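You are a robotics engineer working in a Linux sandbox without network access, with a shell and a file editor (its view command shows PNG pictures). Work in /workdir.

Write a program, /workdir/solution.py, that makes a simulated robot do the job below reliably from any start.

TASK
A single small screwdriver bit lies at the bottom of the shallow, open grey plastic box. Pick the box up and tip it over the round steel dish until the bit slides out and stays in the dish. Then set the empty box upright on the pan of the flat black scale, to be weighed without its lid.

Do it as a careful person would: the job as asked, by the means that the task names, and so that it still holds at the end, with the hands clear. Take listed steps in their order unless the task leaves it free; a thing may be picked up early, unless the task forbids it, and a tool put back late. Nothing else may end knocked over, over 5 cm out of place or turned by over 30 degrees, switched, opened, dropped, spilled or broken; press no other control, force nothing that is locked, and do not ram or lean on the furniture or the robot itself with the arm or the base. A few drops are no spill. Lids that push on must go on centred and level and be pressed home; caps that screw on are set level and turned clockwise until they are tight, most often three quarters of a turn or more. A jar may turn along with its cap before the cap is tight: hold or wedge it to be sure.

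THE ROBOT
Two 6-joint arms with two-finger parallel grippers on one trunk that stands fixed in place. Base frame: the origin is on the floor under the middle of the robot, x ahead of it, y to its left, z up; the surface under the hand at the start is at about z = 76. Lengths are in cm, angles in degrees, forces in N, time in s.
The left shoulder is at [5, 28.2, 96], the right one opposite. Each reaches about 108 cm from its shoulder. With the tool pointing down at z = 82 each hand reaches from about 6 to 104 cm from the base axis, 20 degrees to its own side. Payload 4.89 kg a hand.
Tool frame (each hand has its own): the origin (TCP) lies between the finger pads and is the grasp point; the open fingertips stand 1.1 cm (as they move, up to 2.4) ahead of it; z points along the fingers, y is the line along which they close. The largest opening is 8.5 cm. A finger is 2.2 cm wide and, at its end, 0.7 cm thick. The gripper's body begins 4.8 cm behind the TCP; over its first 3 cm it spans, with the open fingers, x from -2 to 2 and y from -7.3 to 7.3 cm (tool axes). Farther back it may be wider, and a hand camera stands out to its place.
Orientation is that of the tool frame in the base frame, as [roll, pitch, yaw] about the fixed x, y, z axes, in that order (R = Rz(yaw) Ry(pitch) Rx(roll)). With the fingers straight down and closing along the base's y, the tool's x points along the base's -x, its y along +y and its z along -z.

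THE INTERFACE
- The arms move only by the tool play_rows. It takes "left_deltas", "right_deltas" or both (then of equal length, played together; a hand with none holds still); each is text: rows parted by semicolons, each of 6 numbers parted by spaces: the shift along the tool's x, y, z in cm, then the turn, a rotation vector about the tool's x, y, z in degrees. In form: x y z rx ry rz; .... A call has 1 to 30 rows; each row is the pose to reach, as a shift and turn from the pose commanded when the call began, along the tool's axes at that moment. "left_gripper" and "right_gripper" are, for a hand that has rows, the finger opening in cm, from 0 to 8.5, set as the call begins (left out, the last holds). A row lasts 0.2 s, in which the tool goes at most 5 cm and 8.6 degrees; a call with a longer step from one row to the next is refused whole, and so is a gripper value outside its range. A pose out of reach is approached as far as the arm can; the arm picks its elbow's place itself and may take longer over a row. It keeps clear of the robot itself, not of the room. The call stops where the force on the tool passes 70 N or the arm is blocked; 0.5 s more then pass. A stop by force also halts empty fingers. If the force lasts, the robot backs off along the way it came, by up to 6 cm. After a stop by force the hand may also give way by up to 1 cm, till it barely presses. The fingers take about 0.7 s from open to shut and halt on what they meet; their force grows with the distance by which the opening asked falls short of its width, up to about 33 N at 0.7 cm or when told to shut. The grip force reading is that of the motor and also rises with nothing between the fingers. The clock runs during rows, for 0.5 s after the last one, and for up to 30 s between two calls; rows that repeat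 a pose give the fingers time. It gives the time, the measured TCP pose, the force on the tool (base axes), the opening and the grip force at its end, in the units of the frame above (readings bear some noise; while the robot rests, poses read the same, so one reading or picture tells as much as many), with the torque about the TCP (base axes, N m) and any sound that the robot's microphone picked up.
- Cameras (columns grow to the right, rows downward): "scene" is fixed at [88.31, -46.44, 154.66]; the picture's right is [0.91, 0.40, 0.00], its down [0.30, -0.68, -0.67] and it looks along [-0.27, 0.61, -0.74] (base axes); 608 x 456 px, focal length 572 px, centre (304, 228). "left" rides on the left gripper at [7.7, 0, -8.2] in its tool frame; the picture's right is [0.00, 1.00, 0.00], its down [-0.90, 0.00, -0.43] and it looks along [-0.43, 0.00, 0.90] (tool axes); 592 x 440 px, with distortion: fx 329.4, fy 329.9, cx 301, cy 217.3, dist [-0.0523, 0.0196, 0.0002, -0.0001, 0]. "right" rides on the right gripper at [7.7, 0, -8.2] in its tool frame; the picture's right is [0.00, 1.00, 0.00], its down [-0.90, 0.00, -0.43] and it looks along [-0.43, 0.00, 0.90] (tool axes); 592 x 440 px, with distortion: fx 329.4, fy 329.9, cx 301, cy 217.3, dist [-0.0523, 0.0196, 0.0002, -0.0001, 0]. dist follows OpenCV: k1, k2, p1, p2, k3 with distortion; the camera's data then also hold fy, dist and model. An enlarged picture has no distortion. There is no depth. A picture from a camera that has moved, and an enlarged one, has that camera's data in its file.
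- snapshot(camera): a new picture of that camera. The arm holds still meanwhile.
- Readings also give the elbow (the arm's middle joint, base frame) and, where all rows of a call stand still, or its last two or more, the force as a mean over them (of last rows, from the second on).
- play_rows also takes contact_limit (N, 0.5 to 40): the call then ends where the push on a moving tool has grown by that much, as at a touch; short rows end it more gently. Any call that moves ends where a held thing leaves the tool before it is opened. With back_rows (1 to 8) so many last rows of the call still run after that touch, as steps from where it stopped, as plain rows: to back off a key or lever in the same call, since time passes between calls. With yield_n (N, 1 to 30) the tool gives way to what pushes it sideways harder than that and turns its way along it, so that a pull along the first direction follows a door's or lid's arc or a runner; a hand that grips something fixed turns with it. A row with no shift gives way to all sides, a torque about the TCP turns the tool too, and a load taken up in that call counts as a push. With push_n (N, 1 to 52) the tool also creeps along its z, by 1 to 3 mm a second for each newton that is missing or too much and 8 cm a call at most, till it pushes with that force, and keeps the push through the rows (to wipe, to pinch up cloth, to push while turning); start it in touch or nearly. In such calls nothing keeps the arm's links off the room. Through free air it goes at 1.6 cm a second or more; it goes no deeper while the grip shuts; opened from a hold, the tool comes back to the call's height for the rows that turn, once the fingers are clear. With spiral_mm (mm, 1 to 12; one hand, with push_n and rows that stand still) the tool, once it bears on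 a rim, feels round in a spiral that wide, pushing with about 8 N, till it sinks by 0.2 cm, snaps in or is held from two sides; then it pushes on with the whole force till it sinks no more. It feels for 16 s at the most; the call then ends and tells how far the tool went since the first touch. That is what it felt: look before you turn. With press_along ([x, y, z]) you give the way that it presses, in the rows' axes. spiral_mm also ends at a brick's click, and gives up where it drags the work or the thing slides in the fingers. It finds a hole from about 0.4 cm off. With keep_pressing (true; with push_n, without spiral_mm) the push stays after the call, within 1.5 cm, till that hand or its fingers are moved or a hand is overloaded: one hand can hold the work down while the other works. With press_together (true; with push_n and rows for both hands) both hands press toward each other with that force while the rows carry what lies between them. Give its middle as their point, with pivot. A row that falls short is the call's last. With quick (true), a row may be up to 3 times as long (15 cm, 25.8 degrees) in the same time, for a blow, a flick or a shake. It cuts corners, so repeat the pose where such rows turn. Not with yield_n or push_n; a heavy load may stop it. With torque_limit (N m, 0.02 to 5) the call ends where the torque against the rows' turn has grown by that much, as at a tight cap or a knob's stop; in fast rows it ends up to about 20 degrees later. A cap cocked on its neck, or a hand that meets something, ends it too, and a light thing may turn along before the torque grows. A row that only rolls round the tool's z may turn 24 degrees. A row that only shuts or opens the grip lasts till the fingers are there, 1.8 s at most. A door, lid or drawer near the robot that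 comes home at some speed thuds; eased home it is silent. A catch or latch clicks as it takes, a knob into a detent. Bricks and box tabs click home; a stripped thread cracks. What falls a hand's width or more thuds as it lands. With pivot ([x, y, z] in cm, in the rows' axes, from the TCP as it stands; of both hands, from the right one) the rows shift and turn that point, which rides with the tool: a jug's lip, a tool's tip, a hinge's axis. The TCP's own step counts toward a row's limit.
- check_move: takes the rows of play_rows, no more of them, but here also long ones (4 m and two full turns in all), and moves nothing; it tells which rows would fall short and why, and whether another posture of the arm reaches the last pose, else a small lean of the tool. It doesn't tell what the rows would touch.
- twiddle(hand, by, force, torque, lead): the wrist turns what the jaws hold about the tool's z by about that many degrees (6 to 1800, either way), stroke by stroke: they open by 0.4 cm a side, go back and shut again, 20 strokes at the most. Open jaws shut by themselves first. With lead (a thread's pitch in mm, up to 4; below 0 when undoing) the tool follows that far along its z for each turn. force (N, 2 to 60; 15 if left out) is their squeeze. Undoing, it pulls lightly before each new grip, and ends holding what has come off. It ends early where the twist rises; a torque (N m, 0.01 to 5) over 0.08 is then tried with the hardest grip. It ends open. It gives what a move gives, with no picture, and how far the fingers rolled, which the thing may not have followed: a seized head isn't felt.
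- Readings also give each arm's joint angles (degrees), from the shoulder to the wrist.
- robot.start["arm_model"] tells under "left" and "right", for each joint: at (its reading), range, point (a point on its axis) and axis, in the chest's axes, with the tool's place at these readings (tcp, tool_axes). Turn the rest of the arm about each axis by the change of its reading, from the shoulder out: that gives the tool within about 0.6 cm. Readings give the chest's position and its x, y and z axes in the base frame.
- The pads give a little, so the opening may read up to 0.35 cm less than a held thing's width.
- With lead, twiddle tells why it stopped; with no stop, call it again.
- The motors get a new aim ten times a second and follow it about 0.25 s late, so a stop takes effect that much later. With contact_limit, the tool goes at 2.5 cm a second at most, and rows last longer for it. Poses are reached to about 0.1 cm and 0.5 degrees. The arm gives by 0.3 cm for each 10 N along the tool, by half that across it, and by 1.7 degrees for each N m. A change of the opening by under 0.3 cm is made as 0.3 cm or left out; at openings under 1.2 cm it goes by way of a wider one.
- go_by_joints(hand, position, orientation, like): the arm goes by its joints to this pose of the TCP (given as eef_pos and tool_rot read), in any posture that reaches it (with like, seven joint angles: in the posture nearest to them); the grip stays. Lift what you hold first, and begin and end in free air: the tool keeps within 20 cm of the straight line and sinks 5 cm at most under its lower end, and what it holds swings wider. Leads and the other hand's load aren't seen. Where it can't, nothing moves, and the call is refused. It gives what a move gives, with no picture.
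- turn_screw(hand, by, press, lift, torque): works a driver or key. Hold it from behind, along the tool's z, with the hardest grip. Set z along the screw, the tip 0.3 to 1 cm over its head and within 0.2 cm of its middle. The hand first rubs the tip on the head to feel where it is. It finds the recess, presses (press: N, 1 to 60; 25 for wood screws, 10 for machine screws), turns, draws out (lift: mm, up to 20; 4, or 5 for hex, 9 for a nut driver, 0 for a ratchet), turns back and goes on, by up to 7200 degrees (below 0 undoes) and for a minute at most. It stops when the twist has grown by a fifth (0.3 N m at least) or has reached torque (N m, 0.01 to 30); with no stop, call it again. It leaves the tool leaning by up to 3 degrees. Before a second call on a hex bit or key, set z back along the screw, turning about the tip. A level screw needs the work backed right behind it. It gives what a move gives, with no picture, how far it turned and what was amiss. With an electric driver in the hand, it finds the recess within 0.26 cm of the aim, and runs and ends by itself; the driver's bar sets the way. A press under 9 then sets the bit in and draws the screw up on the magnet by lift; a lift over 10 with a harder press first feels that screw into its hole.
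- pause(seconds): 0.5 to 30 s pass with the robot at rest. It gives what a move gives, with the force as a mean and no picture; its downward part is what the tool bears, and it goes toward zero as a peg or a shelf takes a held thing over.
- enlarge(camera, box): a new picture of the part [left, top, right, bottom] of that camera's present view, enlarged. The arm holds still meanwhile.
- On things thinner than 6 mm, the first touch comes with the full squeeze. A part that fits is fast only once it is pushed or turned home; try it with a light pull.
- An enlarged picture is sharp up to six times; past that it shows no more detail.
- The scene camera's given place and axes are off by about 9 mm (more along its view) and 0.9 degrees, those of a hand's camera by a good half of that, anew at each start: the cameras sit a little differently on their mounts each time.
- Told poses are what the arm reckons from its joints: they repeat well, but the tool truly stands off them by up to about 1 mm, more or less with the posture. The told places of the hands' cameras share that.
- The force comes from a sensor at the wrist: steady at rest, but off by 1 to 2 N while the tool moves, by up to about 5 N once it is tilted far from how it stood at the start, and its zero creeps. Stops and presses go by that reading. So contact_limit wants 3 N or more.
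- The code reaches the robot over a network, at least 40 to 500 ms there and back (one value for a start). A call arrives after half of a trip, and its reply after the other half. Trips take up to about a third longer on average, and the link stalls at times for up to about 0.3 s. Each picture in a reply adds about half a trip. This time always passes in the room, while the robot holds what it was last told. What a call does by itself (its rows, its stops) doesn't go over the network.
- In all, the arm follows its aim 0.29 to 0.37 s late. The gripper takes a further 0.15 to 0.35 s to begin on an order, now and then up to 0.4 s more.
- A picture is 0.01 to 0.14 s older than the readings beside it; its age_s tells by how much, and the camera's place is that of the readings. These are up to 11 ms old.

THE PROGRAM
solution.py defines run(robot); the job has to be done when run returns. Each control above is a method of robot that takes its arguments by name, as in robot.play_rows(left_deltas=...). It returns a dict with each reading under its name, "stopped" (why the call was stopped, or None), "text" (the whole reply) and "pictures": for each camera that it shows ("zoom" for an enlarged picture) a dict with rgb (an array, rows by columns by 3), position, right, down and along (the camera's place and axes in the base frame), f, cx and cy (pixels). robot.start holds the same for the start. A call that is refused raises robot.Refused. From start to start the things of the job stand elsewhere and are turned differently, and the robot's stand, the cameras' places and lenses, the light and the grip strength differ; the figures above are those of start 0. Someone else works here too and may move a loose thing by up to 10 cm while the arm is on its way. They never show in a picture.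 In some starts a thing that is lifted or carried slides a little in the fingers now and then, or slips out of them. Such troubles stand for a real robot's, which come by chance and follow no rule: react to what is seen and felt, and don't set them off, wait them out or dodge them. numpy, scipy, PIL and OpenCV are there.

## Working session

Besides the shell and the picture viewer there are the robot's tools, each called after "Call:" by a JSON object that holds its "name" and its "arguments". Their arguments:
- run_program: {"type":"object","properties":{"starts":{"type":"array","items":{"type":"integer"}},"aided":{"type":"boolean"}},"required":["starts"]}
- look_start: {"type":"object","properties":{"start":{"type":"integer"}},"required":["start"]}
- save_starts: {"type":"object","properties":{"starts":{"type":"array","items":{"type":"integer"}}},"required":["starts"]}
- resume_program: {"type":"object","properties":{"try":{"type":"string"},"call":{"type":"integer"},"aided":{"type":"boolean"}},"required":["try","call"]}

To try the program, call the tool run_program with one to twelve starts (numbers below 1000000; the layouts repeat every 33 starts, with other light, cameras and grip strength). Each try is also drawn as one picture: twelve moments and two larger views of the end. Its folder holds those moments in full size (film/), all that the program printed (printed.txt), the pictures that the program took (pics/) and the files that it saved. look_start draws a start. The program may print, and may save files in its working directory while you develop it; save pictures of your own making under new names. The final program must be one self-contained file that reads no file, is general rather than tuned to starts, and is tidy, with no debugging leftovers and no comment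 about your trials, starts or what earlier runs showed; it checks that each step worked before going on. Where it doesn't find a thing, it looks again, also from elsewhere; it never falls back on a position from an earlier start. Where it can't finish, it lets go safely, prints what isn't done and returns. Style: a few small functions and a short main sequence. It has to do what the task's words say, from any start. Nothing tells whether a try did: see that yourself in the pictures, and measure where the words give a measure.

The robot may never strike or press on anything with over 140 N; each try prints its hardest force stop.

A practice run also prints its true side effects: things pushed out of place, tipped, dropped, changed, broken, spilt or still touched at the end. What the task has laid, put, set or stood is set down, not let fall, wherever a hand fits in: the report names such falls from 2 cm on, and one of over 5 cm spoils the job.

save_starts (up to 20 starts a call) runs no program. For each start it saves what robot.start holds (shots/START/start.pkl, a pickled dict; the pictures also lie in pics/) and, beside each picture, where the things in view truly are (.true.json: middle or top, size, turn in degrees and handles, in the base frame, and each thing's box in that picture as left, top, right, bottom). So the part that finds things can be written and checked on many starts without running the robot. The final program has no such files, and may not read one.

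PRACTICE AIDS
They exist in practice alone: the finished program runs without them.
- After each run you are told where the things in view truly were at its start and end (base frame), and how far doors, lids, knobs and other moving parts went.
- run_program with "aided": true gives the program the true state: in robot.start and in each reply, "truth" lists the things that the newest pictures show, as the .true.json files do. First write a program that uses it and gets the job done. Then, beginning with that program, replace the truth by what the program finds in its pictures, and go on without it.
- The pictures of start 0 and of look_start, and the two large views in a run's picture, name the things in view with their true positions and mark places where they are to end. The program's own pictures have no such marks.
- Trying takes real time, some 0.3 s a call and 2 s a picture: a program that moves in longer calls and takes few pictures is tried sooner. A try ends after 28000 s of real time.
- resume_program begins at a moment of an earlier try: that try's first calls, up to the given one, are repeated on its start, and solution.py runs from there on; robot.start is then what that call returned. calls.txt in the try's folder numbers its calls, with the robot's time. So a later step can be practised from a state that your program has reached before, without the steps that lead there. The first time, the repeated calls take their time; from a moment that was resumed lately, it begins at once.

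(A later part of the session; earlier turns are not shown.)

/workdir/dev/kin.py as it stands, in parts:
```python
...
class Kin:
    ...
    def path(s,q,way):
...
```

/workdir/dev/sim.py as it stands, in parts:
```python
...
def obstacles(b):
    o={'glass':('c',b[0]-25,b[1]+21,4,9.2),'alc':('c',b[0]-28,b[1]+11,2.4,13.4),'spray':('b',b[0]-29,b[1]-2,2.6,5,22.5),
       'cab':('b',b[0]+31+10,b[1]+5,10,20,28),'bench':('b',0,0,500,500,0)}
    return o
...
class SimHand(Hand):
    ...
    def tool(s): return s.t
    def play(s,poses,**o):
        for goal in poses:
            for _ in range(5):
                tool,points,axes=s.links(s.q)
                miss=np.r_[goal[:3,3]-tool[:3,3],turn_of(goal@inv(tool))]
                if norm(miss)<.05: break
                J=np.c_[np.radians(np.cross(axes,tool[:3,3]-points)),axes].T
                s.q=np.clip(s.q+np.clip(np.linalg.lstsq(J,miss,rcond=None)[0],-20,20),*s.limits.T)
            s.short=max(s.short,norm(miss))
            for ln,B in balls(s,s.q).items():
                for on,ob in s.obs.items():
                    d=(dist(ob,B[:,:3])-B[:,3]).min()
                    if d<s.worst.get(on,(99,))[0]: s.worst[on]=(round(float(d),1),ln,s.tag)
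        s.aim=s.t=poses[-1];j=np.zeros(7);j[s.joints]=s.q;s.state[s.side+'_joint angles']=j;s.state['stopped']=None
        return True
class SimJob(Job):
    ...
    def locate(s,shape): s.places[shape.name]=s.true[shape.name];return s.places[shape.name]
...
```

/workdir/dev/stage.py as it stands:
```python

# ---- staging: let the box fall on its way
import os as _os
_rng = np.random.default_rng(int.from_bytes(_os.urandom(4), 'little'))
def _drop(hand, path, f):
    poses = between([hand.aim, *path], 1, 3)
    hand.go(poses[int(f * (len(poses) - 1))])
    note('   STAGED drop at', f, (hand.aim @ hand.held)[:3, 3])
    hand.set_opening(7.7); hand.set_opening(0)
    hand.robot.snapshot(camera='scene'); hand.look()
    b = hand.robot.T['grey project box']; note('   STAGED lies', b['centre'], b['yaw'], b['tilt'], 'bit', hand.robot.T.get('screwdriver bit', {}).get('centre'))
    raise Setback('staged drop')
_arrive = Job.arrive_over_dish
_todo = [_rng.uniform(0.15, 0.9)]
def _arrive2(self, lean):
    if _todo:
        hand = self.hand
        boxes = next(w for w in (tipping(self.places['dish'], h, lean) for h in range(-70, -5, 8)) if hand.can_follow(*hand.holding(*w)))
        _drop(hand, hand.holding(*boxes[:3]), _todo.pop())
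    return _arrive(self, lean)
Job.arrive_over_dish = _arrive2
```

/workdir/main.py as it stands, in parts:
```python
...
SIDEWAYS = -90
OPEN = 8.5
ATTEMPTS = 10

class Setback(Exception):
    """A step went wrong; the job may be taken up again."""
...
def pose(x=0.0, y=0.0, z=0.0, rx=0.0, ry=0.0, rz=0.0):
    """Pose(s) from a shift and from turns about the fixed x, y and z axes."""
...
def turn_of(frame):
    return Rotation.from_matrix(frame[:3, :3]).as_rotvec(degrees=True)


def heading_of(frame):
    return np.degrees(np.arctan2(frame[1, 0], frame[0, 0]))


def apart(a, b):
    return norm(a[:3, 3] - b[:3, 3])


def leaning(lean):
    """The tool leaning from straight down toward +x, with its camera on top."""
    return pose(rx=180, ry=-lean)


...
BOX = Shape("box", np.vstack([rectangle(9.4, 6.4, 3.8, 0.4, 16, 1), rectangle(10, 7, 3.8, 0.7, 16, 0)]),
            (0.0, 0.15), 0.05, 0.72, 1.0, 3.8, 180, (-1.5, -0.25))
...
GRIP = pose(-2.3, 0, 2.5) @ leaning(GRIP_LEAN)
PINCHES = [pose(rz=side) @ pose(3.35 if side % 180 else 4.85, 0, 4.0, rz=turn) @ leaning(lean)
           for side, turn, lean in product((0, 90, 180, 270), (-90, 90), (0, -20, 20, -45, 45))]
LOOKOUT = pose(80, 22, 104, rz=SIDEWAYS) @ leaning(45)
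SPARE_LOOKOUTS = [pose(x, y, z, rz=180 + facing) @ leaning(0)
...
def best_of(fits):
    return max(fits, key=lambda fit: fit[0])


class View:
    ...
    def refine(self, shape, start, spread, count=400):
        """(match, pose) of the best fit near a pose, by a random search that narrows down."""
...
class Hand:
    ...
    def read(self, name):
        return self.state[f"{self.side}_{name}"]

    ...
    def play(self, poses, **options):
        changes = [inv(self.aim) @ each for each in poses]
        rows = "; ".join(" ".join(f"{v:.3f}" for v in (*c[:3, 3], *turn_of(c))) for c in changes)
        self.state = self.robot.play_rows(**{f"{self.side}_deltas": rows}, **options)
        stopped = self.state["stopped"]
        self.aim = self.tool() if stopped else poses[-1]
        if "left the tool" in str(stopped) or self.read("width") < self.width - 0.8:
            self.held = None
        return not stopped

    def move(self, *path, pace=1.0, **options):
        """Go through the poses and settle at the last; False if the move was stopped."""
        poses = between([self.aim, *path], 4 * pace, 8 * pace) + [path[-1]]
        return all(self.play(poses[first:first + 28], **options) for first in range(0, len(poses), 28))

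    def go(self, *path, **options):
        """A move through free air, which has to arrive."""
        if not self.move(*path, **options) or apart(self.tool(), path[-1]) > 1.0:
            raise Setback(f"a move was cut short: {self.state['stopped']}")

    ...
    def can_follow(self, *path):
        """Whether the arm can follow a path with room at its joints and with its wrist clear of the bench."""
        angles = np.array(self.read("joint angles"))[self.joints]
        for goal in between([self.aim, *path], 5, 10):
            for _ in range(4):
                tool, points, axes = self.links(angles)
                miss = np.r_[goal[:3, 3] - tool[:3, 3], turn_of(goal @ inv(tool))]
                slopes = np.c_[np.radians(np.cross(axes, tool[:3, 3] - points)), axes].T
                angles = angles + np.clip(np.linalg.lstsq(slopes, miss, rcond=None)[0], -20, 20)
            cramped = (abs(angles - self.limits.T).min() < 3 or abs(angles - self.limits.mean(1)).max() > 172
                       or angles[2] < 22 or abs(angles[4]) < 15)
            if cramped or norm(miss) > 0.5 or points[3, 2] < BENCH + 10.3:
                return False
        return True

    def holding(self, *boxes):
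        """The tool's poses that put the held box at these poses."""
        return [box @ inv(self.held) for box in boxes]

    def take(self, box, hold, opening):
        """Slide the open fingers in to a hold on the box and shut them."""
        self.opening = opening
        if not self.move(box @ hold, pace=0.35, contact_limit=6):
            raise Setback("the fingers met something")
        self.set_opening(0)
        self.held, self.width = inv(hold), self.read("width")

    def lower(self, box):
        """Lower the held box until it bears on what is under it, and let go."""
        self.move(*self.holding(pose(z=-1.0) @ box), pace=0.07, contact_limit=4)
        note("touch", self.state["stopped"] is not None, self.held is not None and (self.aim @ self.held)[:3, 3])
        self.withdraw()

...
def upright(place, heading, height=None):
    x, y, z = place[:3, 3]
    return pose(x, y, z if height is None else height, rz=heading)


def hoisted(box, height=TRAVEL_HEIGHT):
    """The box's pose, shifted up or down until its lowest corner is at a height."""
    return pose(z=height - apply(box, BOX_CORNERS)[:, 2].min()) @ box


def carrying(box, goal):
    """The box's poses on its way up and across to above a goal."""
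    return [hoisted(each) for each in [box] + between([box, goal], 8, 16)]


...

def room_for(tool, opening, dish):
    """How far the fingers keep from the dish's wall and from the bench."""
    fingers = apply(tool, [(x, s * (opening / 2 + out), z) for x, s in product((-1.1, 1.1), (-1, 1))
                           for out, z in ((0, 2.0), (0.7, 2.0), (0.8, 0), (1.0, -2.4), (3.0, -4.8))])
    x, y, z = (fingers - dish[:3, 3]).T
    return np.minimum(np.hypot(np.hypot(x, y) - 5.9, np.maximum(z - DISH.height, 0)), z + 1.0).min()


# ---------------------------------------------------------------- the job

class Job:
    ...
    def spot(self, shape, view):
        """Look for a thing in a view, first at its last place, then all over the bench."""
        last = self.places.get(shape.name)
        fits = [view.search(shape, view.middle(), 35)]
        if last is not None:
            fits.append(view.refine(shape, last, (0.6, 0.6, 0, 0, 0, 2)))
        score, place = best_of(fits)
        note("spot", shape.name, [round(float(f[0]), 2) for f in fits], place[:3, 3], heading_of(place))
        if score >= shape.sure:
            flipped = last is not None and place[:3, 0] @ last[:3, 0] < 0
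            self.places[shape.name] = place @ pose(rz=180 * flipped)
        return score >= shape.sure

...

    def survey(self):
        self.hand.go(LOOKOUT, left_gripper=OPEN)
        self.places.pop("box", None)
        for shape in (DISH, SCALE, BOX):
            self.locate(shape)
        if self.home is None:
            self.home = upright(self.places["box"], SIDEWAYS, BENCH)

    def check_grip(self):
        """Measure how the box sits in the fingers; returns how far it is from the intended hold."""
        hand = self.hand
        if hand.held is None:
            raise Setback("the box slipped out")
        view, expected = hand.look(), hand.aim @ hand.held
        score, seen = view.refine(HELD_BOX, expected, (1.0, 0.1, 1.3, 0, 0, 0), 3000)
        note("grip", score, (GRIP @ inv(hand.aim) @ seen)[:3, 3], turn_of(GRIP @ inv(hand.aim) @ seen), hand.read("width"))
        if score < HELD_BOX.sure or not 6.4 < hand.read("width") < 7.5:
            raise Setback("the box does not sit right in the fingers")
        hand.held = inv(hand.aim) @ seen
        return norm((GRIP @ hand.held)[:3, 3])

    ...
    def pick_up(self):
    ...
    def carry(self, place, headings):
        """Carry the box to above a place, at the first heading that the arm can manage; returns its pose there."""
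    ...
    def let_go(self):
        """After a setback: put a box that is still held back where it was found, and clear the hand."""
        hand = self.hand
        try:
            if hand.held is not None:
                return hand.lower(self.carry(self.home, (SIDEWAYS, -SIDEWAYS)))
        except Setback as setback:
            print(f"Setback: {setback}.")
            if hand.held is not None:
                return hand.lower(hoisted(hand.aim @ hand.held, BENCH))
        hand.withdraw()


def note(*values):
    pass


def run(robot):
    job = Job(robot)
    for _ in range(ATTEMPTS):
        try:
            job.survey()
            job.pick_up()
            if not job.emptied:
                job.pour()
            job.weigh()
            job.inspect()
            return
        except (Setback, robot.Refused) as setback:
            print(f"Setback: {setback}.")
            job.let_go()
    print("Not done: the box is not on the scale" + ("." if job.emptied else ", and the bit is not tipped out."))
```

```bash
cd /workdir && cp main.py dev/main_v2.py && python3 - <<'E'
s=open('main.py').read()
def rep(a,b):
    global s
    assert s.count(a)==1,(a,s.count(a))
    s=s.replace(a,b)
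rep('''PINCHES = [pose(rz=side) @ pose(3.35 if side % 180 else 4.85, 0, 4.0, rz=turn) @ leaning(lean)
           for side, turn, lean in product((0, 90, 180, 270), (-90, 90), (0, -20, 20, -45, 45))]''',
'''WALL_GRIPS = [pose(rz=side) @ pose(3.35 if side % 180 else 4.85, 0, 4.0, rz=turn) @ leaning(lean)
              for lean, side, turn in product((10, 28, 45), (90, 270, 0, 180), (-90, 90))]''')
rep("OPEN = 8.5\n","OPEN, AJAR = 8.5, 3.2\n")
a=s.index("def room_for"); b=s.index("# ---------------------------------------------------------------- the job")
s=s[:a]+s[b:]
rep("angles[2] < 22","angles[2] < 12")
rep('''        if not self.move(box @ hold, pace=0.35, contact_limit=6):''','''        if not self.move(box @ hold, pace=0.35, contact_limit=6, **{f"{self.side}_gripper": opening}):''')
rep('''        score, place = best_of(fits)
        note(''','''        score, place = best_of(fits)
        if shape is BOX:
            free_score, free_place = view.refine(BOX, place, (1.0, 1.0, 1.5, 12, 12, 5), 6000)
            note("free", free_score, free_place[:3, 3], turn_of(inv(place) @ free_place))
            score, place = best_of([(score, place), (free_score - 0.08, free_place)])
        note(''')
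rep('''    def check_grip(self):''','''    def lies_well(self):
        """Whether the box stands so that it can be gripped from its end."""
        box = self.places["box"]
        return (box[2, 2] > 0.995 and abs(heading_of(box) % 180 + SIDEWAYS) < 12
                and apart(box, self.home) < 6.5 and apart(box, self.places["dish"]) > 11.8)

    def set_straight(self):
        """Lift the box by a wall, away from the dish, and stand it where it was first found."""
        hand, box = self.hand, self.places["box"]
        home = self.home @ pose(rz=180 * (heading_of(box) > 0))
        holds = [hold for hold in WALL_GRIPS if abs(heading_of(box @ hold) + 65) < 70
                 and hand.can_follow(box @ hold @ pose(z=-10), box @ hold, hoisted(home) @ hold, home @ hold)]
        if not holds:
            raise Setback("the box is out of reach")
        hold = max(holds, key=lambda hold: min(apart(box @ hold, self.places["dish"]), 9.5))
        hand.go(box @ hold @ pose(z=-10))
        seen = self.locate(BOX)
        if apart(seen, box) > 3.0:
            raise Setback("the box has moved")
        hand.take(seen, hold, AJAR)
        hand.lower(self.carry(home, [heading_of(home)]))

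    def check_grip(self):''')
rep('''            job.survey()
            job.pick_up()''','''            job.survey()
            if not job.lies_well():
                job.set_straight()
                continue
            job.pick_up()''')
open('main.py','w').write(s)
E
cd dev && cat > t14.py <<'E'
from sim import *
rng=np.random.default_rng(1)
import collections
for b in((73,-4),(73,-14),(83,-4),(83,-9)):
  for d in((-10,0),(0,0),(6,1),(12,-8),(17,4)):
    out=[]
    for yaw in range(-90,90,22):
        j=SimJob(b,dbox=(*d,yaw))
        try:
            j.survey();j.home=pose(*b,76,rz=-90);j.hand.worst={};j.set_straight()
            r=' '.join(f'{k}{v[0]}' for k,v in j.hand.worst.items() if v[0]<1.5) or 'ok'
            j.survey()
            if j.hand.short>.5:r+='SHORT'
        except Setback as e:r='X'+str(e)[4:9]
        out.append(f'{yaw}:{r}')
    print(b,d,*out)
E
OMP_NUM_THREADS=1 OPENBLAS_NUM_THREADS=1 python3 t14.py
```

```text
(73, -4) (-10, 0) -90:Xbox i -68:Xbox i -46:Xbox i -24:ok -2:ok 20:ok 42:ok 64:okSHORT 86:okSHORT
(73, -4) (0, 0) -90:Xbox i -68:Xbox i -46:Xbox i -24:ok -2:ok 20:ok 42:ok 64:okSHORT 86:okSHORT
(73, -4) (6, 1) -90:Xbox i -68:Xbox i -46:Xbox i -24:ok -2:ok 20:ok 42:ok 64:ok 86:ok
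(73, -4) (12, -8) -90:Xbox i -68:Xbox i -46:Xbox i -24:ok -2:ok 20:ok 42:ok 64:ok 86:ok
(73, -4) (17, 4) -90:Xbox i -68:Xbox i -46:Xbox i -24:okSHORT -2:ok 20:ok 42:Xplace 64:ok 86:ok
(73, -14) (-10, 0) -90:Xbox i -68:Xbox i -46:Xbox i -24:ok -2:ok 20:ok 42:ok 64:bench-4.2SHORT 86:bench-4.2SHORT
(73, -14) (0, 0) -90:Xbox i -68:Xbox i -46:Xbox i -24:ok -2:ok 20:ok 42:ok 64:bench-4.2SHORT 86:bench-4.2SHORT
(73, -14) (6, 1) -90:Xbox i -68:Xbox i -46:Xbox i -24:ok -2:ok 20:ok 42:ok 64:bench-4.2SHORT 86:bench-4.2SHORT
(73, -14) (12, -8) -90:Xbox i -68:Xbox i -46:Xbox i -24:Xbox i -2:ok 20:ok 42:Xplace 64:Xbox i 86:Xbox i
(73, -14) (17, 4) -90:Xbox i -68:Xbox i -46:Xbox i -24:Xbox i -2:ok 20:ok 42:ok 64:Xbox i 86:Xbox i
(83, -4) (-10, 0) -90:Xbox i -68:Xbox i -46:Xbox i -24:bench-4.2SHORT -2:bench-4.2SHORT 20:bench-4.2SHORT 42:bench-4.2SHORT 64:Xbox i 86:Xbox i
(83, -4) (0, 0) -90:Xbox i -68:Xbox i -46:Xbox i -24:ok -2:bench-4.2SHORT 20:bench-4.2SHORT 42:bench-4.2SHORT 64:Xbox i 86:Xbox i
(83, -4) (6, 1) -90:Xbox i -68:Xbox i -46:Xbox i -24:Xbox i -2:ok 20:ok 42:ok 64:Xbox i 86:Xbox i
(83, -4) (12, -8) -90:Xbox i -68:Xbox i -46:Xbox i -24:Xbox i -2:Xbox i 20:ok 42:ok 64:Xbox i 86:Xbox i
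(83, -4) (17, 4) -90:Xbox i -68:Xbox i -46:Xbox i -24:Xbox i -2:Xbox i 20:ok 42:Xplace 64:ok 86:Xbox i
(83, -9) (-10, 0) -90:Xbox i -68:Xbox i -46:Xbox i -24:ok -2:ok 20:ok 42:spray0.8 64:Xbox i 86:Xbox i
(83, -9) (0, 0) -90:Xbox i -68:Xbox i -46:Xbox i -24:ok -2:ok 20:ok 42:ok 64:Xbox i 86:Xbox i
(83, -9) (6, 1) -90:Xbox i -68:Xbox i -46:Xbox i -24:Xbox i -2:ok 20:Xplace 42:ok 64:Xbox i 86:Xbox i
(83, -9) (12, -8) -90:Xbox i -68:Xbox i -46:Xbox i -24:Xbox i -2:Xbox i 20:Xbox i 42:ok 64:Xbox i 86:Xbox i
(83, -9) (17, 4) -90:Xbox i -68:Xbox i -46:Xbox i -24:Xbox i -2:Xbox i 20:ok 42:ok 64:Xbox i 86:Xbox i
```

```bash
cd /workdir && python3 - <<'E'
s=open('main.py').read()
a=s.index("    def set_straight"); b=s.index("    def check_grip")
s=s[:a]+'''    def set_straight(self):
        """Lift the box by a wall, away from the dish, and stand it where it was first found."""
        hand, box = self.hand, self.places["box"]
        holds = [hold for hold in WALL_GRIPS if -125 < heading_of(box @ hold) < -15
                 and hand.can_follow(box @ hold @ pose(z=-10), box @ hold)]
        if not holds:
            raise Setback("the box is out of reach")
        hold = max(holds, key=lambda hold: min(apart(box @ hold, self.places["dish"]), 9.5))
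        hand.go(box @ hold @ pose(z=-10))
        box = self.locate_near(box, 3.0)
        hand.take(box, hold, AJAR)
        facing = heading_of(hand.aim)
        turn = np.clip(-askew(box), -135 - facing, max(-30 - facing, 0))
        hand.lower(self.carry(self.home, heading_of(box) + np.linspace(turn, 0, 5)))

'''+s[b:]
def rep(a,b):
    global s
    assert s.count(a)==1,(a,s.count(a))
    s=s.replace(a,b)
rep('''def hoisted(box''','''def askew(box):
    """The angle by which the box's length is turned from the base's y axis."""
    return heading_of(box) % 180 - 90


def hoisted(box''')
rep("abs(heading_of(box) % 180 + SIDEWAYS) < 12","abs(askew(box)) < 12")
rep('''    def survey(self):''','''    def confirm_box(self, tolerance):
        """The box's pose by a new look, which has to agree with the last."""
        last = self.places["box"]
        if apart(self.locate(BOX), last) > tolerance:
            raise Setback("the box has moved")
        return self.places["box"]

    def survey(self):''')
rep("self.locate_near(box, 3.0)","self.confirm_box(3.0)")
rep('''        box = self.places["box"]
        box = upright(box, heading_of(box) % 180 - 180)
        for standoff in (pose(-3, 0, 15) @ GRIP, GRIP @ pose(z=-7)):
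            hand.go(box @ standoff)
            seen = self.locate(BOX)
            if apart(seen, box) > 2.0:
                raise Setback("the box has moved")
            box = upright(seen, heading_of(seen) % 180 - 180)
''','''        hand, box = self.hand, self.places["box"]
        for standoff in (pose(-3, 0, 15) @ GRIP, GRIP @ pose(z=-7)):
            hand.go(box @ standoff)
            box = self.confirm_box(2.0)
''')
rep('''        hand = self.hand
        hand, box = self.hand''','''        hand, box = self.hand''')
rep('''            flipped = last is not None and place[:3, 0] @ last[:3, 0] < 0
''','''            flipped = shape is BOX and place[:3, 0] @ (LOOKOUT if last is None else last)[:3, 0] < 0
''')
open('main.py','w').write(s)
E
cd dev && OMP_NUM_THREADS=1 OPENBLAS_NUM_THREADS=1 python3 t14.py
```

```text
(73, -4) (-10, 0) -90:ok -68:spray0.8 -46:spray-0.2 -24:ok -2:ok 20:ok 42:ok 64:ok 86:ok
(73, -4) (0, 0) -90:ok -68:ok -46:ok -24:ok -2:ok 20:ok 42:ok 64:ok 86:ok
(73, -4) (6, 1) -90:ok -68:ok -46:ok -24:ok -2:ok 20:ok 42:ok 64:ok 86:ok
(73, -4) (12, -8) -90:ok -68:ok -46:ok -24:ok -2:ok 20:ok 42:ok 64:ok 86:ok
(73, -4) (17, 4) -90:ok -68:ok -46:ok -24:Xplace -2:ok 20:ok 42:Xplace 64:ok 86:ok
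(73, -14) (-10, 0) -90:ok -68:ok -46:ok -24:ok -2:ok 20:ok 42:ok 64:Xplace 86:bench-4.2SHORT
(73, -14) (0, 0) -90:ok -68:ok -46:ok -24:ok -2:ok 20:ok 42:ok 64:ok 86:bench-4.2SHORT
(73, -14) (6, 1) -90:ok -68:ok -46:ok -24:ok -2:ok 20:ok 42:ok 64:ok 86:ok
(73, -14) (12, -8) -90:ok -68:ok -46:ok -24:Xbox i -2:ok 20:ok 42:Xplace 64:Xbox i 86:ok
(73, -14) (17, 4) -90:ok -68:ok -46:ok -24:Xbox i -2:ok 20:ok 42:ok 64:Xbox i 86:ok
(83, -4) (-10, 0) -90:ok -68:spray0.4 -46:spray-0.5 -24:bench-4.2SHORT -2:bench-4.2SHORT 20:bench-4.2SHORT 42:bench-4.2SHORT 64:Xplace 86:Xplace
(83, -4) (0, 0) -90:ok -68:ok -46:ok -24:ok -2:bench-4.2SHORT 20:bench-4.2SHORT 42:bench-4.2SHORT 64:ok 86:ok
(83, -4) (6, 1) -90:ok -68:ok -46:ok -24:Xbox i -2:ok 20:ok 42:ok 64:ok 86:ok
(83, -4) (12, -8) -90:Xplace -68:glass0.3 alc-2.3 -46:glass0.3 alc-2.4 -24:Xbox i -2:Xbox i 20:ok 42:ok 64:Xbox i 86:Xbox i
(83, -4) (17, 4) -90:Xbox i -68:Xplace -46:ok -24:Xplace -2:Xbox i 20:ok 42:Xplace 64:ok 86:Xbox i
(83, -9) (-10, 0) -90:ok -68:spray0.7 -46:spray-0.3 -24:Xplace -2:Xplace 20:bench-4.2SHORT 42:bench-4.2SHORT 64:Xplace 86:Xplace
(83, -9) (0, 0) -90:ok -68:ok -46:ok -24:ok -2:ok 20:bench-4.2SHORT 42:bench-4.2SHORT 64:bench-4.2SHORT 86:bench-4.2SHORT
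(83, -9) (6, 1) -90:ok -68:ok -46:Xplace -24:Xbox i -2:ok 20:Xplace 42:ok 64:Xbox i 86:bench-4.2SHORT
(83, -9) (12, -8) -90:Xbox i -68:glass0.5 alc-2.1 -46:glass0.6 alc-2.3 -24:Xbox i -2:Xbox i 20:Xbox i 42:ok 64:Xbox i 86:Xbox i
(83, -9) (17, 4) -90:Xbox i -68:glass0.5 alc-2.1 -46:glass0.6 alc-2.3 -24:Xbox i -2:Xbox i 20:ok 42:ok 64:Xbox i 86:Xbox i
```

```bash
cd /workdir/dev && cat > t15.py <<'E'
from sim import *
import sim
LO=float(sys.argv[1]);HI=float(sys.argv[2]);leans=eval(sys.argv[3])
G=[pose(rz=side) @ pose(3.35 if side % 180 else 4.85, 0, 4.0, rz=turn) @ leaning(lean) for lean, side, turn in product(leans, (90, 270, 0, 180), (-90, 90))]
for b in((73,-4),(73,-14),(83,-4),(83,-9)):
  for d in((-10,0),(0,0),(6,1),(12,-8),(17,4)):
    out=[]
    for yaw in range(-90,90,22):
        h=SimHand('right',obstacles(b));box=pose(b[0]+d[0],b[1]+d[1],76,rz=-90+yaw);dish=pose(b[0]+17,b[1]+4,76)
        via=pose(72,-32,104,rz=90)@leaning(30);h.move(via)
        home=pose(*b,76,rz=-90)
        holds=[g for g in G if LO<heading_of(box@g)%360<HI and h.can_follow(box@g@pose(z=-10),box@g)]
        if not holds: out.append(f'{yaw}:Xpick');continue
        g=max(holds,key=lambda g:min(apart(box@g,dish),9.5))
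        h.move(box@g@pose(z=-10),box@g);h.held=inv(g)
        for k,t in enumerate(np.linspace(-askew(box),0,5)):
            goal=upright(home,heading_of(box)+t);path=h.holding(*carrying(box,goal),goal)
            if LO<heading_of(path[-1])%360<HI and h.can_follow(*path): break
        else: out.append(f'{yaw}:Xplace');continue
        h.move(*path,path[-1]@pose(z=-6),pose(z=14)@path[-1]@pose(z=-6),via,h.rest)
        r=' '.join(f'{k}{v[0]}' for k,v in h.worst.items() if v[0]<1.5) or 'ok'
        out.append(f'{yaw}:{r}{k or ""}'+'SHORT'*int(h.short>.5))
    print(b,d,*out)
E
OMP_NUM_THREADS=1 OPENBLAS_NUM_THREADS=1 python3 t15.py 20 185 "(20,45)"
```

```text
(73, -4) (-10, 0) -90:ok4 -68:ok -46:spray1.3 -24:ok -2:ok 20:ok 42:ok 64:ok 86:ok
(73, -4) (0, 0) -90:ok4 -68:ok -46:ok -24:ok -2:ok 20:ok 42:ok 64:ok 86:ok
(73, -4) (6, 1) -90:ok -68:ok -46:ok -24:ok -2:ok 20:ok 42:ok 64:ok 86:ok2
(73, -4) (12, -8) -90:ok -68:ok -46:ok -24:ok -2:ok 20:ok 42:ok 64:ok2 86:ok2
(73, -4) (17, 4) -90:ok -68:ok -46:ok -24:ok -2:ok 20:ok 42:ok3 64:ok2 86:ok2
(73, -14) (-10, 0) -90:ok4 -68:spray-2.9 -46:spray0.0 -24:ok -2:ok 20:ok 42:ok 64:ok 86:ok
(73, -14) (0, 0) -90:ok4 -68:ok -46:ok -24:ok -2:ok 20:ok 42:ok 64:ok 86:ok
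(73, -14) (6, 1) -90:ok4 -68:ok -46:ok -24:ok -2:ok 20:ok 42:ok 64:ok 86:ok
(73, -14) (12, -8) -90:ok -68:ok -46:ok -24:ok -2:ok 20:ok 42:ok 64:ok 86:ok1
(73, -14) (17, 4) -90:ok -68:ok -46:ok -24:ok -2:ok 20:ok 42:ok3 64:ok2 86:Xplace
(83, -4) (-10, 0) -90:Xplace -68:bench-4.21SHORT -46:spray0.9 -24:ok -2:ok 20:ok 42:ok 64:ok 86:ok
(83, -4) (0, 0) -90:bench-4.21SHORT -68:bench-4.21SHORT -46:ok -24:ok -2:ok 20:ok 42:ok 64:ok2 86:ok2
(83, -4) (6, 1) -90:bench-4.21SHORT -68:bench-4.21SHORT -46:ok -24:ok -2:ok 20:ok 42:ok3 64:ok2 86:ok2
(83, -4) (12, -8) -90:bench-4.21SHORT -68:ok -46:ok -24:ok -2:ok 20:Xpick 42:ok3 64:ok2 86:ok2
(83, -4) (17, 4) -90:Xpick -68:Xpick -46:ok -24:ok -2:Xpick 20:Xpick 42:ok3 64:spray-2.82 86:spray0.32
(83, -9) (-10, 0) -90:Xplace -68:spray-2.5 -46:spray0.4 -24:ok -2:ok 20:ok 42:ok 64:ok 86:ok
(83, -9) (0, 0) -90:spray0.0 bench-4.2SHORT -68:ok -46:ok -24:ok -2:ok 20:ok 42:ok 64:ok 86:ok1
(83, -9) (6, 1) -90:spray0.0 bench-4.2SHORT -68:ok -46:ok -24:ok -2:ok 20:ok 42:ok2 64:ok2 86:ok2
(83, -9) (12, -8) -90:spray0.0 bench-4.2SHORT -68:ok -46:ok -24:ok -2:ok 20:Xplace 42:ok2 64:ok2 86:ok2
(83, -9) (17, 4) -90:bench-4.22SHORT -68:ok -46:ok -24:ok -2:Xpick 20:Xpick 42:Xplace 64:Xplace 86:spray-0.22
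```

```bash
cd /workdir && python3 - <<'E'
s=open('main.py').read()
def rep(a,b):
    global s
    assert s.count(a)==1,(a,s.count(a))
    s=s.replace(a,b)
rep("product((10, 28, 45), (90","product((20, 35, 50), (90")
rep("max(-30 - facing, 0)","max(-40 - facing, 0)")
rep("self.aim = self.tool() if stopped else poses[-1]","self.aim = self.tool() if stopped or apart(self.tool(), poses[-1]) > 0.5 else poses[-1]")
open('main.py','w').write(s)
s=open('dev/sim.py').read()
rep("np.clip(np.linalg.lstsq(J,miss,rcond=None)[0],-20,20)","np.clip(np.linalg.solve(J.T@J+.003*np.eye(6),J.T@miss),-6,6)")
rep("for _ in range(5):","for _ in range(10):")
open('dev/sim.py','w').write(s)
s=open('dev/t14.py').read()
rep("r+='SHORT'","r+='S%.0f'%j.hand.short")
open('dev/t14.py','w').write(s)
E
cd dev && OMP_NUM_THREADS=1 OPENBLAS_NUM_THREADS=1 python3 t14.py
```

```text
(73, -4) (-10, 0) -90:ok -68:ok -46:spray-1.2 -24:ok -2:ok 20:ok 42:ok 64:okS1 86:okS1
(73, -4) (0, 0) -90:ok -68:ok -46:ok -24:ok -2:ok 20:ok 42:ok 64:okS1 86:okS1
(73, -4) (6, 1) -90:ok -68:ok -46:ok -24:ok -2:ok 20:ok 42:ok 64:ok 86:ok
(73, -4) (12, -8) -90:ok -68:ok -46:ok -24:ok -2:ok 20:ok 42:ok 64:ok 86:ok
(73, -4) (17, 4) -90:ok -68:ok -46:ok -24:Xplace -2:ok 20:ok 42:ok 64:ok 86:ok
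(73, -14) (-10, 0) -90:ok -68:ok -46:spray-0.3 -24:ok -2:ok 20:ok 42:ok 64:okS6 86:okS4
(73, -14) (0, 0) -90:ok -68:ok -46:ok -24:ok -2:ok 20:ok 42:ok 64:okS6 86:okS4
(73, -14) (6, 1) -90:ok -68:ok -46:ok -24:ok -2:ok 20:ok 42:ok 64:ok 86:ok
(73, -14) (12, -8) -90:ok -68:ok -46:ok -24:Xbox i -2:ok 20:ok 42:ok 64:Xbox i 86:ok
(73, -14) (17, 4) -90:ok -68:ok -46:ok -24:Xbox i -2:Xplace 20:ok 42:ok 64:Xbox i 86:ok
(83, -4) (-10, 0) -90:ok -68:spray1.3 -46:spray-1.6 -24:ok -2:ok 20:ok 42:ok 64:Xplace 86:okS4
(83, -4) (0, 0) -90:ok -68:ok -46:ok -24:ok -2:ok 20:ok 42:ok 64:ok 86:okS4
(83, -4) (6, 1) -90:ok -68:ok -46:ok -24:Xbox i -2:ok 20:ok 42:ok 64:ok 86:ok
(83, -4) (12, -8) -90:glass-2.0 alc-3.9 -68:ok -46:ok -24:Xbox i -2:Xbox i 20:Xplace 42:ok 64:Xbox i 86:Xbox i
(83, -4) (17, 4) -90:Xbox i -68:ok -46:ok -24:Xplace -2:Xbox i 20:ok 42:ok 64:ok 86:Xbox i
(83, -9) (-10, 0) -90:ok -68:ok -46:spray-1.2 -24:okS4 -2:okS4 20:okS4 42:okS4 64:Xplace 86:Xplace
(83, -9) (0, 0) -90:ok -68:ok -46:ok -24:ok -2:okS4 20:okS4 42:okS4 64:okS8 86:okS8
(83, -9) (6, 1) -90:ok -68:ok -46:ok -24:Xbox i -2:ok 20:ok 42:ok 64:Xbox i 86:okS8
(83, -9) (12, -8) -90:Xbox i -68:glass-1.6 alc-3.6 -46:glass-1.6 alc-3.6 -24:Xbox i -2:Xbox i 20:Xbox i 42:ok 64:Xbox i 86:Xbox i
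(83, -9) (17, 4) -90:Xbox i -68:glass-1.6 alc-3.6 -46:ok -24:Xbox i -2:Xbox i 20:ok 42:ok 64:Xbox i 86:Xbox i
```

```bash
cd /workdir && python3 - <<'E'
s=open('main.py').read()
def rep(a,b):
    global s
    assert s.count(a)==1,(a,s.count(a))
    s=s.replace(a,b)
a=s.index("WALL_GRIPS = "); b=s.index("LOOKOUT = ")
s=s[:a]+"WALL_GRIPS = [pose(0, wall, 4.0) @ leaning(lean) for lean, wall in product((20, 35, 50), (-3.35, 3.35))]\n"+s[b:]
a=s.index("def askew"); b=s.index("def hoisted")
s=s[:a]+s[b:]
rep("abs(askew(box)) < 12","abs(heading_of(box) - SIDEWAYS) < 12")
a=s.index("    def set_straight"); b=s.index("    def check_grip")
s=s[:a]+'''    def set_straight(self):
        """Lift the box by a wall, away from the dish, and stand it where it was first found."""
        hand, box = self.hand, self.places["box"]
        holds = [hold for hold in WALL_GRIPS if hand.can_follow(box @ hold @ pose(z=-10), box @ hold)]
        if not holds:
            raise Setback("the box is out of reach")
        hold = max(holds, key=lambda hold: min(apart(box @ hold, self.places["dish"]), 9.5))
        hand.go(box @ hold @ pose(z=-10))
        hand.take(self.confirm_box(3.0), hold, AJAR)
        hand.lower(self.carry(self.home, [SIDEWAYS]))

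'''+s[b:]
rep("(SIDEWAYS, -SIDEWAYS)","[SIDEWAYS]")
open('main.py','w').write(s)
E
cd dev && sed -i 's/range(-90,90,22)/range(-75,90,15)/' t14.py && OMP_NUM_THREADS=1 OPENBLAS_NUM_THREADS=1 python3 t14.py
```

```text
(73, -4) (-10, 0) -75:ok -60:ok -45:ok -30:ok -15:ok 0:ok 15:ok 30:ok 45:spray0.0 60:Xbox i 75:Xbox i
(73, -4) (0, 0) -75:ok -60:ok -45:ok -30:ok -15:ok 0:ok 15:ok 30:ok 45:ok 60:Xbox i 75:Xbox i
(73, -4) (6, 1) -75:Xbox i -60:ok -45:ok -30:ok -15:ok 0:ok 15:ok 30:ok 45:ok 60:ok 75:Xbox i
(73, -4) (12, -8) -75:Xbox i -60:Xbox i -45:Xbox i -30:Xbox i -15:ok 0:ok 15:ok 30:ok 45:ok 60:Xbox i 75:Xbox i
(73, -4) (17, 4) -75:Xbox i -60:Xbox i -45:Xbox i -30:Xbox i -15:ok 0:ok 15:ok 30:ok 45:ok 60:ok 75:Xbox i
(73, -14) (-10, 0) -75:ok -60:ok -45:ok -30:ok -15:ok 0:ok 15:ok 30:ok 45:spray0.9 60:Xbox i 75:Xbox i
(73, -14) (0, 0) -75:Xbox i -60:ok -45:ok -30:ok -15:ok 0:ok 15:ok 30:ok 45:ok 60:Xbox i 75:Xbox i
(73, -14) (6, 1) -75:Xbox i -60:Xbox i -45:Xbox i -30:ok -15:ok 0:ok 15:ok 30:ok 45:ok 60:Xbox i 75:Xbox i
(73, -14) (12, -8) -75:Xbox i -60:Xbox i -45:Xbox i -30:Xbox i -15:Xbox i 0:ok 15:ok 30:ok 45:ok 60:Xbox i 75:Xbox i
(73, -14) (17, 4) -75:Xbox i -60:Xbox i -45:Xbox i -30:Xbox i -15:ok 0:Xplace 15:ok 30:ok 45:ok 60:ok 75:Xbox i
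(83, -4) (-10, 0) -75:ok -60:ok -45:ok -30:ok -15:ok 0:ok 15:ok 30:spray1.4 45:spray-0.5 60:Xbox i 75:Xbox i
(83, -4) (0, 0) -75:Xbox i -60:Xbox i -45:Xbox i -30:ok -15:ok 0:ok 15:ok 30:ok 45:ok 60:ok 75:Xbox i
(83, -4) (6, 1) -75:Xbox i -60:Xbox i -45:Xbox i -30:Xbox i -15:ok 0:ok 15:ok 30:ok 45:ok 60:ok 75:Xbox i
(83, -4) (12, -8) -75:Xbox i -60:Xbox i -45:Xbox i -30:Xbox i -15:Xbox i 0:Xbox i 15:ok 30:ok 45:ok 60:Xbox i 75:Xbox i
(83, -4) (17, 4) -75:Xbox i -60:Xbox i -45:Xbox i -30:Xbox i -15:Xbox i 0:Xbox i 15:ok 30:ok 45:ok 60:ok 75:Xbox i
(83, -9) (-10, 0) -75:ok -60:ok -45:ok -30:ok -15:ok 0:ok 15:ok 30:ok 45:spray-0.0 60:Xbox i 75:Xbox i
(83, -9) (0, 0) -75:Xbox i -60:Xbox i -45:Xbox i -30:ok -15:ok 0:ok 15:ok 30:ok 45:ok 60:Xbox i 75:Xbox i
(83, -9) (6, 1) -75:Xbox i -60:Xbox i -45:Xbox i -30:Xbox i -15:ok 0:ok 15:ok 30:ok 45:ok 60:okS4 75:Xbox i
(83, -9) (12, -8) -75:Xbox i -60:Xbox i -45:Xbox i -30:Xbox i -15:Xbox i 0:Xbox i 15:Xbox i 30:ok 45:ok 60:Xbox i 75:Xbox i
(83, -9) (17, 4) -75:Xbox i -60:Xbox i -45:Xbox i -30:Xbox i -15:Xbox i 0:Xbox i 15:Xbox i 30:ok 45:ok 60:ok 75:Xbox i
```

```bash
cd /workdir && sed -i 's/^_todo = .*/_todo = [_rng.uniform(0.36, 0.65), _rng.uniform(0.22, 0.36)]/' dev/stage.py && cat main.py dev/wrap.py dev/stage.py > solution.py && python3 -c "import solution" && rm -f trace.txt
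```

```text
(no output)
```

Call:
{"name": "run_program", "arguments": {"starts": [1], "aided": true}}

```text
start 1: the program ran to its end; ended at 196 s after 100 calls; force stops 0; side effects: marker was pushed out of place; picture: runs/013_start1/film.png
truly, at the start (base frame, cm): grey project box middle [78.0, -4.0, 78.0], turned -90.0 degrees; steel parts dish middle [95.0, 0.0, 77.7], turned -90.0 degrees; parts scale pan top [84.8, 14.5, 77.8], turned -90.0 degrees; lid middle [50.0, 7.0, 88.7], turned -90.0 degrees; rinsing glass middle [53.0, 17.0, 80.6], turned -90.0 degrees; screen cleaner bottle trigger middle [49.0, -2.9, 94.0], turned to -0.0 degrees (shut 0.0, open 20.0); alcohol bottle middle [50.0, 7.0, 82.6], turned -90.0 degrees; screen cleaner bottle middle [49.0, -6.0, 87.2], turned -90.0 degrees; parts scale tare button middle [74.4, 9.0, 77.9], slid to -0.0 (shut 0.0, open 0.2); project box lid middle [55.0, -40.0, 76.5], turned -90.0 degrees; usb stick middle [75.0, -29.0, 76.4], turned -60.0 degrees; fan rotor middle [77.0, -18.0, 77.4], turned to -0.0 degrees (shut 0.0, open 360.0); computer fan middle [77.2, -18.0, 77.3], turned -100.0 degrees
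truly, at the end (base frame, cm): grey project box middle [84.5, 14.7, 79.8], turned -90.0 degrees; steel parts dish middle [95.0, 0.0, 77.7], turned -90.0 degrees; parts scale pan top [84.8, 14.5, 77.8], turned -90.0 degrees; parts scale middle [83.0, 14.5, 76.9], turned -90.0 degrees; parts scale tare button middle [74.4, 9.0, 77.9], slid to -0.0 (shut 0.0, open 0.2); marker pen middle [103.7, 17.1, 77.0], turned -47.0 degrees; screwdriver bit middle [95.3, 2.1, 77.4], turned 167.0 degrees; screen cleaner bottle trigger middle [49.0, -2.9, 94.0], turned to -0.0 degrees (shut 0.0, open 20.0); second left parts cabinet drawer middle [116.3, 16.5, 93.5], slid to 0.0 (shut 0.0, open 12.5); third left parts cabinet drawer middle [116.3, 16.5, 86.2], slid to 0.0 (shut 0.0, open 12.5); second second parts cabinet drawer middle [116.3, 6.8, 93.5], slid to 0.0 (shut 0.0, open 12.5); screen cleaner bottle middle [49.0, -6.0, 87.2], turned -90.0 degrees; rinsing glass middle [53.0, 17.0, 80.6], turned -90.0 degrees; third second parts cabinet drawer middle [116.3, 6.8, 86.2], slid to 0.0 (shut 0.0, open 12.5); bottom left parts cabinet drawer middle [116.3, 16.5, 78.9], slid to 0.0 (shut 0.0, open 12.5); lid middle [50.0, 7.0, 88.7], turned -90.0 degrees
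truly, parts that move: screen cleaner bottle trigger turns from 0 (shut) to 20 (open) degrees: -0 at the start, -0 to -0 on the way, -0 at the end; parts scale tare button slides from 0 (shut) to 2 (open) mm: -0 at the start, -0 to -0 on the way, -0 at the end; fan rotor turns from 0 (shut) to 360 (open) degrees: -0 at the start, -0 to -0 on the way, -0 at the end; second left parts cabinet drawer slides from 0 (shut) to 125 (open) mm: 0 at the start, 0 to 0 on the way, 0 at the end; second second parts cabinet drawer slides from 0 (shut) to 125 (open) mm: 0 at the start, 0 to 0 on the way, 0 at the end; third left parts cabinet drawer slides from 0 (shut) to 125 (open) mm: 0 at the start, 0 to 0 on the way, 0 at the end; third second parts cabinet drawer slides from 0 (shut) to 125 (open) mm: 0 at the start, 0 to 0 on the way, 0 at the end; second third parts cabinet drawer slides from 0 (shut) to 125 (open) mm: 0 at the start, 0 to 0 on the way, 0 at the end
Setback: staged drop.
Setback: staged drop.
```

```bash
cd /workdir && cat runs/013_start1/trace.txt | cut -c1-130; cat runs/013_start1/calls.txt | cut -c1-60 | sed -n 18,50p
```

```text
calibrate left 0.75 [ 0.4  -0.24 -0.79]
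calibrate right 0.65 [ 0.29 -0.01  0.5 ]
spot dish [0.72] [94.84 -0.44 76.  ] -0.2
spot scale [0.85] [82.75 14.33 76.  ] -0.07
free 0.92 [77.51 -4.55 75.8 ] [ 3.03 -2.04 -1.04]
spot box [0.9] [77.72 -4.61 76.  ] 88.92
free 0.95 [78.16 -5.   75.11] [-5.23  7.71  0.37]
spot box [0.93, 0.93] [78.05 -4.37 76.  ] 89.39
free 0.9 [77.81 -4.91 75.47] [0.24 3.57 0.63]
spot box [0.91, 0.91] [77.96 -4.44 76.  ] 89.39
   TRUE held [-0.05  0.12 -0.01] 0
grip 0.83 [0.16 0.11 0.09] [ 0. -0. -0.] 6.99
grip 0.8 [0.11 0.19 0.06] [-0.  0. -0.] 6.99
grip 0.81 [0.05 0.13 0.04] [-0.  0. -0.] 6.99
   STAGED drop at 0.26 [87.    0.23 82.19]
   TRUE moved grey project box [86.9, 0.5, 84.1] [85.3, 0.2, 78.0] -88.0 0 at 29.4
   STAGED lies [85.3, 0.2, 78.0] -88.0 0 bit [85.5, 2.0, 76.7]
spot dish [0.7, 0.7] [94.64 -0.33 76.  ] -0.56
spot scale [0.77, 0.77] [82.74 14.38 76.  ] 0.01
free 0.94 [85.15 -0.8  75.26] [0.61 0.85 0.11]
spot box [0.92] [85.08 -0.31 76.  ] 91.13
free 0.83 [85.23 -0.13 75.54] [ 1.89  0.03 -1.  ]
spot box [0.85, 0.84] [85.15 -0.18 76.  ] 92.58
   TRUE moved grey project box [85.2, 0.2, 78.0] [77.8, -4.2, 84.2] -90.0 0 at 55.6
   stopped: stopped in row 24 (left hand): the force on the tool changed by as much as was asked; the 
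   TRUE moved grey project box [77.8, -4.2, 84.2] [77.8, -4.3, 78.0] -90.0 0 at 61.3
touch True [77.77 -4.51 76.02]
spot dish [0.73, 0.73] [94.79 -0.43 76.  ] -2.33
spot scale [0.86, 0.86] [82.69 14.35 76.  ] -0.03
free 0.93 [77.36 -5.11 75.45] [ 2.53 -0.17 -1.44]
spot box [0.9] [77.57 -4.76 76.  ] 89.48
free 0.94 [77.53 -5.16 75.15] [ 3.35  6.36 -0.29]
spot box [0.92, 0.92] [77.92 -4.63 76.  ] 89.88
free 0.92 [77.69 -4.97 75.64] [-0.76  2.37  0.67]
spot box [0.92, 0.91] [77.8  -4.65 76.  ] 89.95
grip 0.79 [0.15 0.05 0.05] [ 0. -0. -0.] 6.99
grip 0.79 [0.21 0.06 0.  ] [ 0. -0. -0.] 6.99
grip 0.83 [0.12 0.13 0.08] [ 0. -0. -0.] 6.99
   STAGED drop at 0.57 [96.73  4.83 82.46]
   TRUE moved grey project box [96.5, 5.0, 84.4] [102.1, 8.3, 78.0] -28.0 0 at 95.3
   STAGED lies [102.1, 8.3, 78.0] -28.0 0 bit [99.2, 12.1, 76.7]
spot dish [0.72, 0.72] [94.82 -0.47 76.  ] -2.76
spot scale [0.86, 0.86] [82.73 14.34 76.  ] -0.19
free 0.89 [102.66   7.24  74.83] [ 0.78  1.28 -0.14]
spot box [0.86] [101.88   7.68  76.  ] 151.23
free 0.85 [102.09   8.02  75.89] [-2.46  4.24 -0.18]
spot box [0.84, 0.84] [102.42   8.04  76.  ] -27.38
   TRUE moved grey project box [102.1, 8.2, 78.0] [77.8, -3.7, 84.4] -90.0 33 at 123.0
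   stopped: stopped in row 17 (left hand): the force on the tool changed by as much as was asked; the 
   TRUE moved grey project box [77.8, -3.7, 84.4] [77.8, -3.6, 80.4] -90.0 33 at 127.2
touch True [77.75 -4.6  78.19]
   TRUE moved grey project box [77.8, -3.6, 80.4] [77.8, -3.3, 78.0] -90.0 0 at 129.4
spot dish [0.7, 0.7] [94.83 -0.48 76.  ] -5.56
spot scale [0.86, 0.86] [82.74 14.38 76.  ] 0.0
free 0.92 [77.39 -4.42 75.05] [ 1.49  0.26 -0.64]
spot box [0.9] [77.54 -3.82 76.  ] 88.56
free 0.95 [77.37 -4.17 75.19] [ 4.8   7.33 -0.35]
spot box [0.93, 0.93] [77.87 -3.59 76.  ] 89.3
free 0.92 [77.69 -4.18 75.44] [ 0.84 -3.81  0.28]
spot box [0.93, 0.93] [77.75 -3.68 76.  ] -90.56
   TRUE held [-0.36  0.07 -0.03] 0
grip 0.81 [-0.    0.1   0.02] [-0. -0.  0.] 7.3
grip 0.74 [ 0.02  0.09 -0.1 ] [-0.  0.  0.] 7.3
grip 0.82 [ 0.04  0.07 -0.04] [-0.  0.  0.] 7.3
grip 0.83 [ 0.07  0.08 -0.16] [ 0.  0. -0.] 7.3
spot dish [0.73, 0.73] [94.81 -0.4  76.  ] -7.66
grip 0.8 [ 0.07  0.13 -0.12] [ 0.  0. -0.] 7.18
bit 0.01
grip 0.84 [ 0.12  0.12 -0.12] [ 0.  0. -0.] 7.18
spot scale [0.71, 0.71] [82.78 14.22 76.  ] 0.21
   stopped: stopped in row 18 (left hand): the force on the tool changed by as much as was asked; the 
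touch True [84.55 14.33 77.81]
free 0.96 [84.36 13.92 77.36] [-0.65 -4.77  0.03]
spot box [0.85, 0.95] [84.4  14.33 77.8 ] -91.0
spot scale [0.81, 0.81] [82.71 14.43 76.  ] -0.09
off the pan's middle 0.14
spot dish [0.7, 0.7] [94.89 -0.47 76.  ] -12.11
bit 0.11
18 32.1 s play_rows
19 32.3 s snapshot
20 32.7 s snapshot
21 35.5 s play_rows
22 37.5 s play_rows
23 37.8 s snapshot
24 38.7 s snapshot
25 40.3 s snapshot
26 44.3 s play_rows
27 44.6 s snapshot
28 51.1 s play_rows
29 53.4 s play_rows
30 55.6 s play_rows
31 61.3 s play_rows
32 63.3 s play_rows
33 66.2 s play_rows
34 68.6 s play_rows
35 68.8 s snapshot
36 69.8 s snapshot
37 71.3 s snapshot
38 75.3 s play_rows
39 75.5 s snapshot
40 78.8 s play_rows
41 79.1 s snapshot
42 84.4 s play_rows
43 86.4 s play_rows
44 86.7 s snapshot
45 88.4 s play_rows
46 88.6 s snapshot
47 90.5 s play_rows
48 90.7 s snapshot
49 93.5 s play_rows
50 95.3 s play_rows
```

View /workdir/runs/013_start1/film.png

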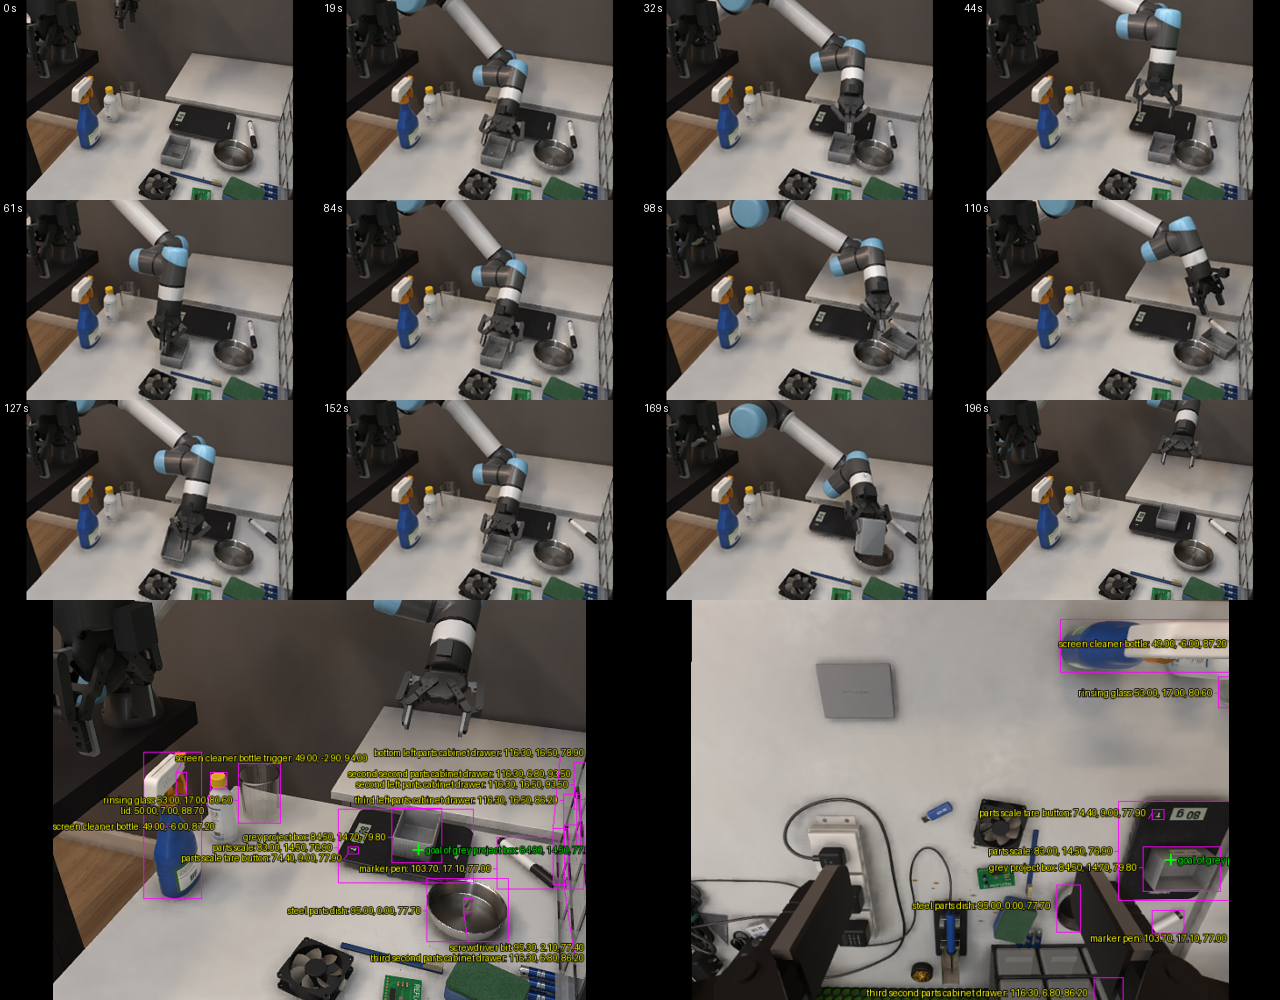

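```bash
cd /workdir && python3 - <<'E'
s=open('main.py').read()
def rep(a,b):
    global s
    assert s.count(a)==1,(a,s.count(a))
    s=s.replace(a,b)
rep("WALL_GRIPS = [pose(0, wall, 4.0) @ leaning(lean) for lean, wall in product((20, 35, 50), (-3.35, 3.35))]",
"""WALL_GRIPS = [pose(0, wall, 2.9) @ leaning(lean) @ pose(z=-1.3)
              for lean, wall in product((20, 35, 50), (-3.35, 3.35))]""")
open('main.py','w').write(s)
E
sed -i 's/^_todo = .*/_todo = [_rng.uniform(0.36, 0.48), _rng.uniform(0.27, 0.38)]/' dev/stage.py && cat main.py dev/wrap.py dev/stage.py > solution.py
```

```text
(no output)
```

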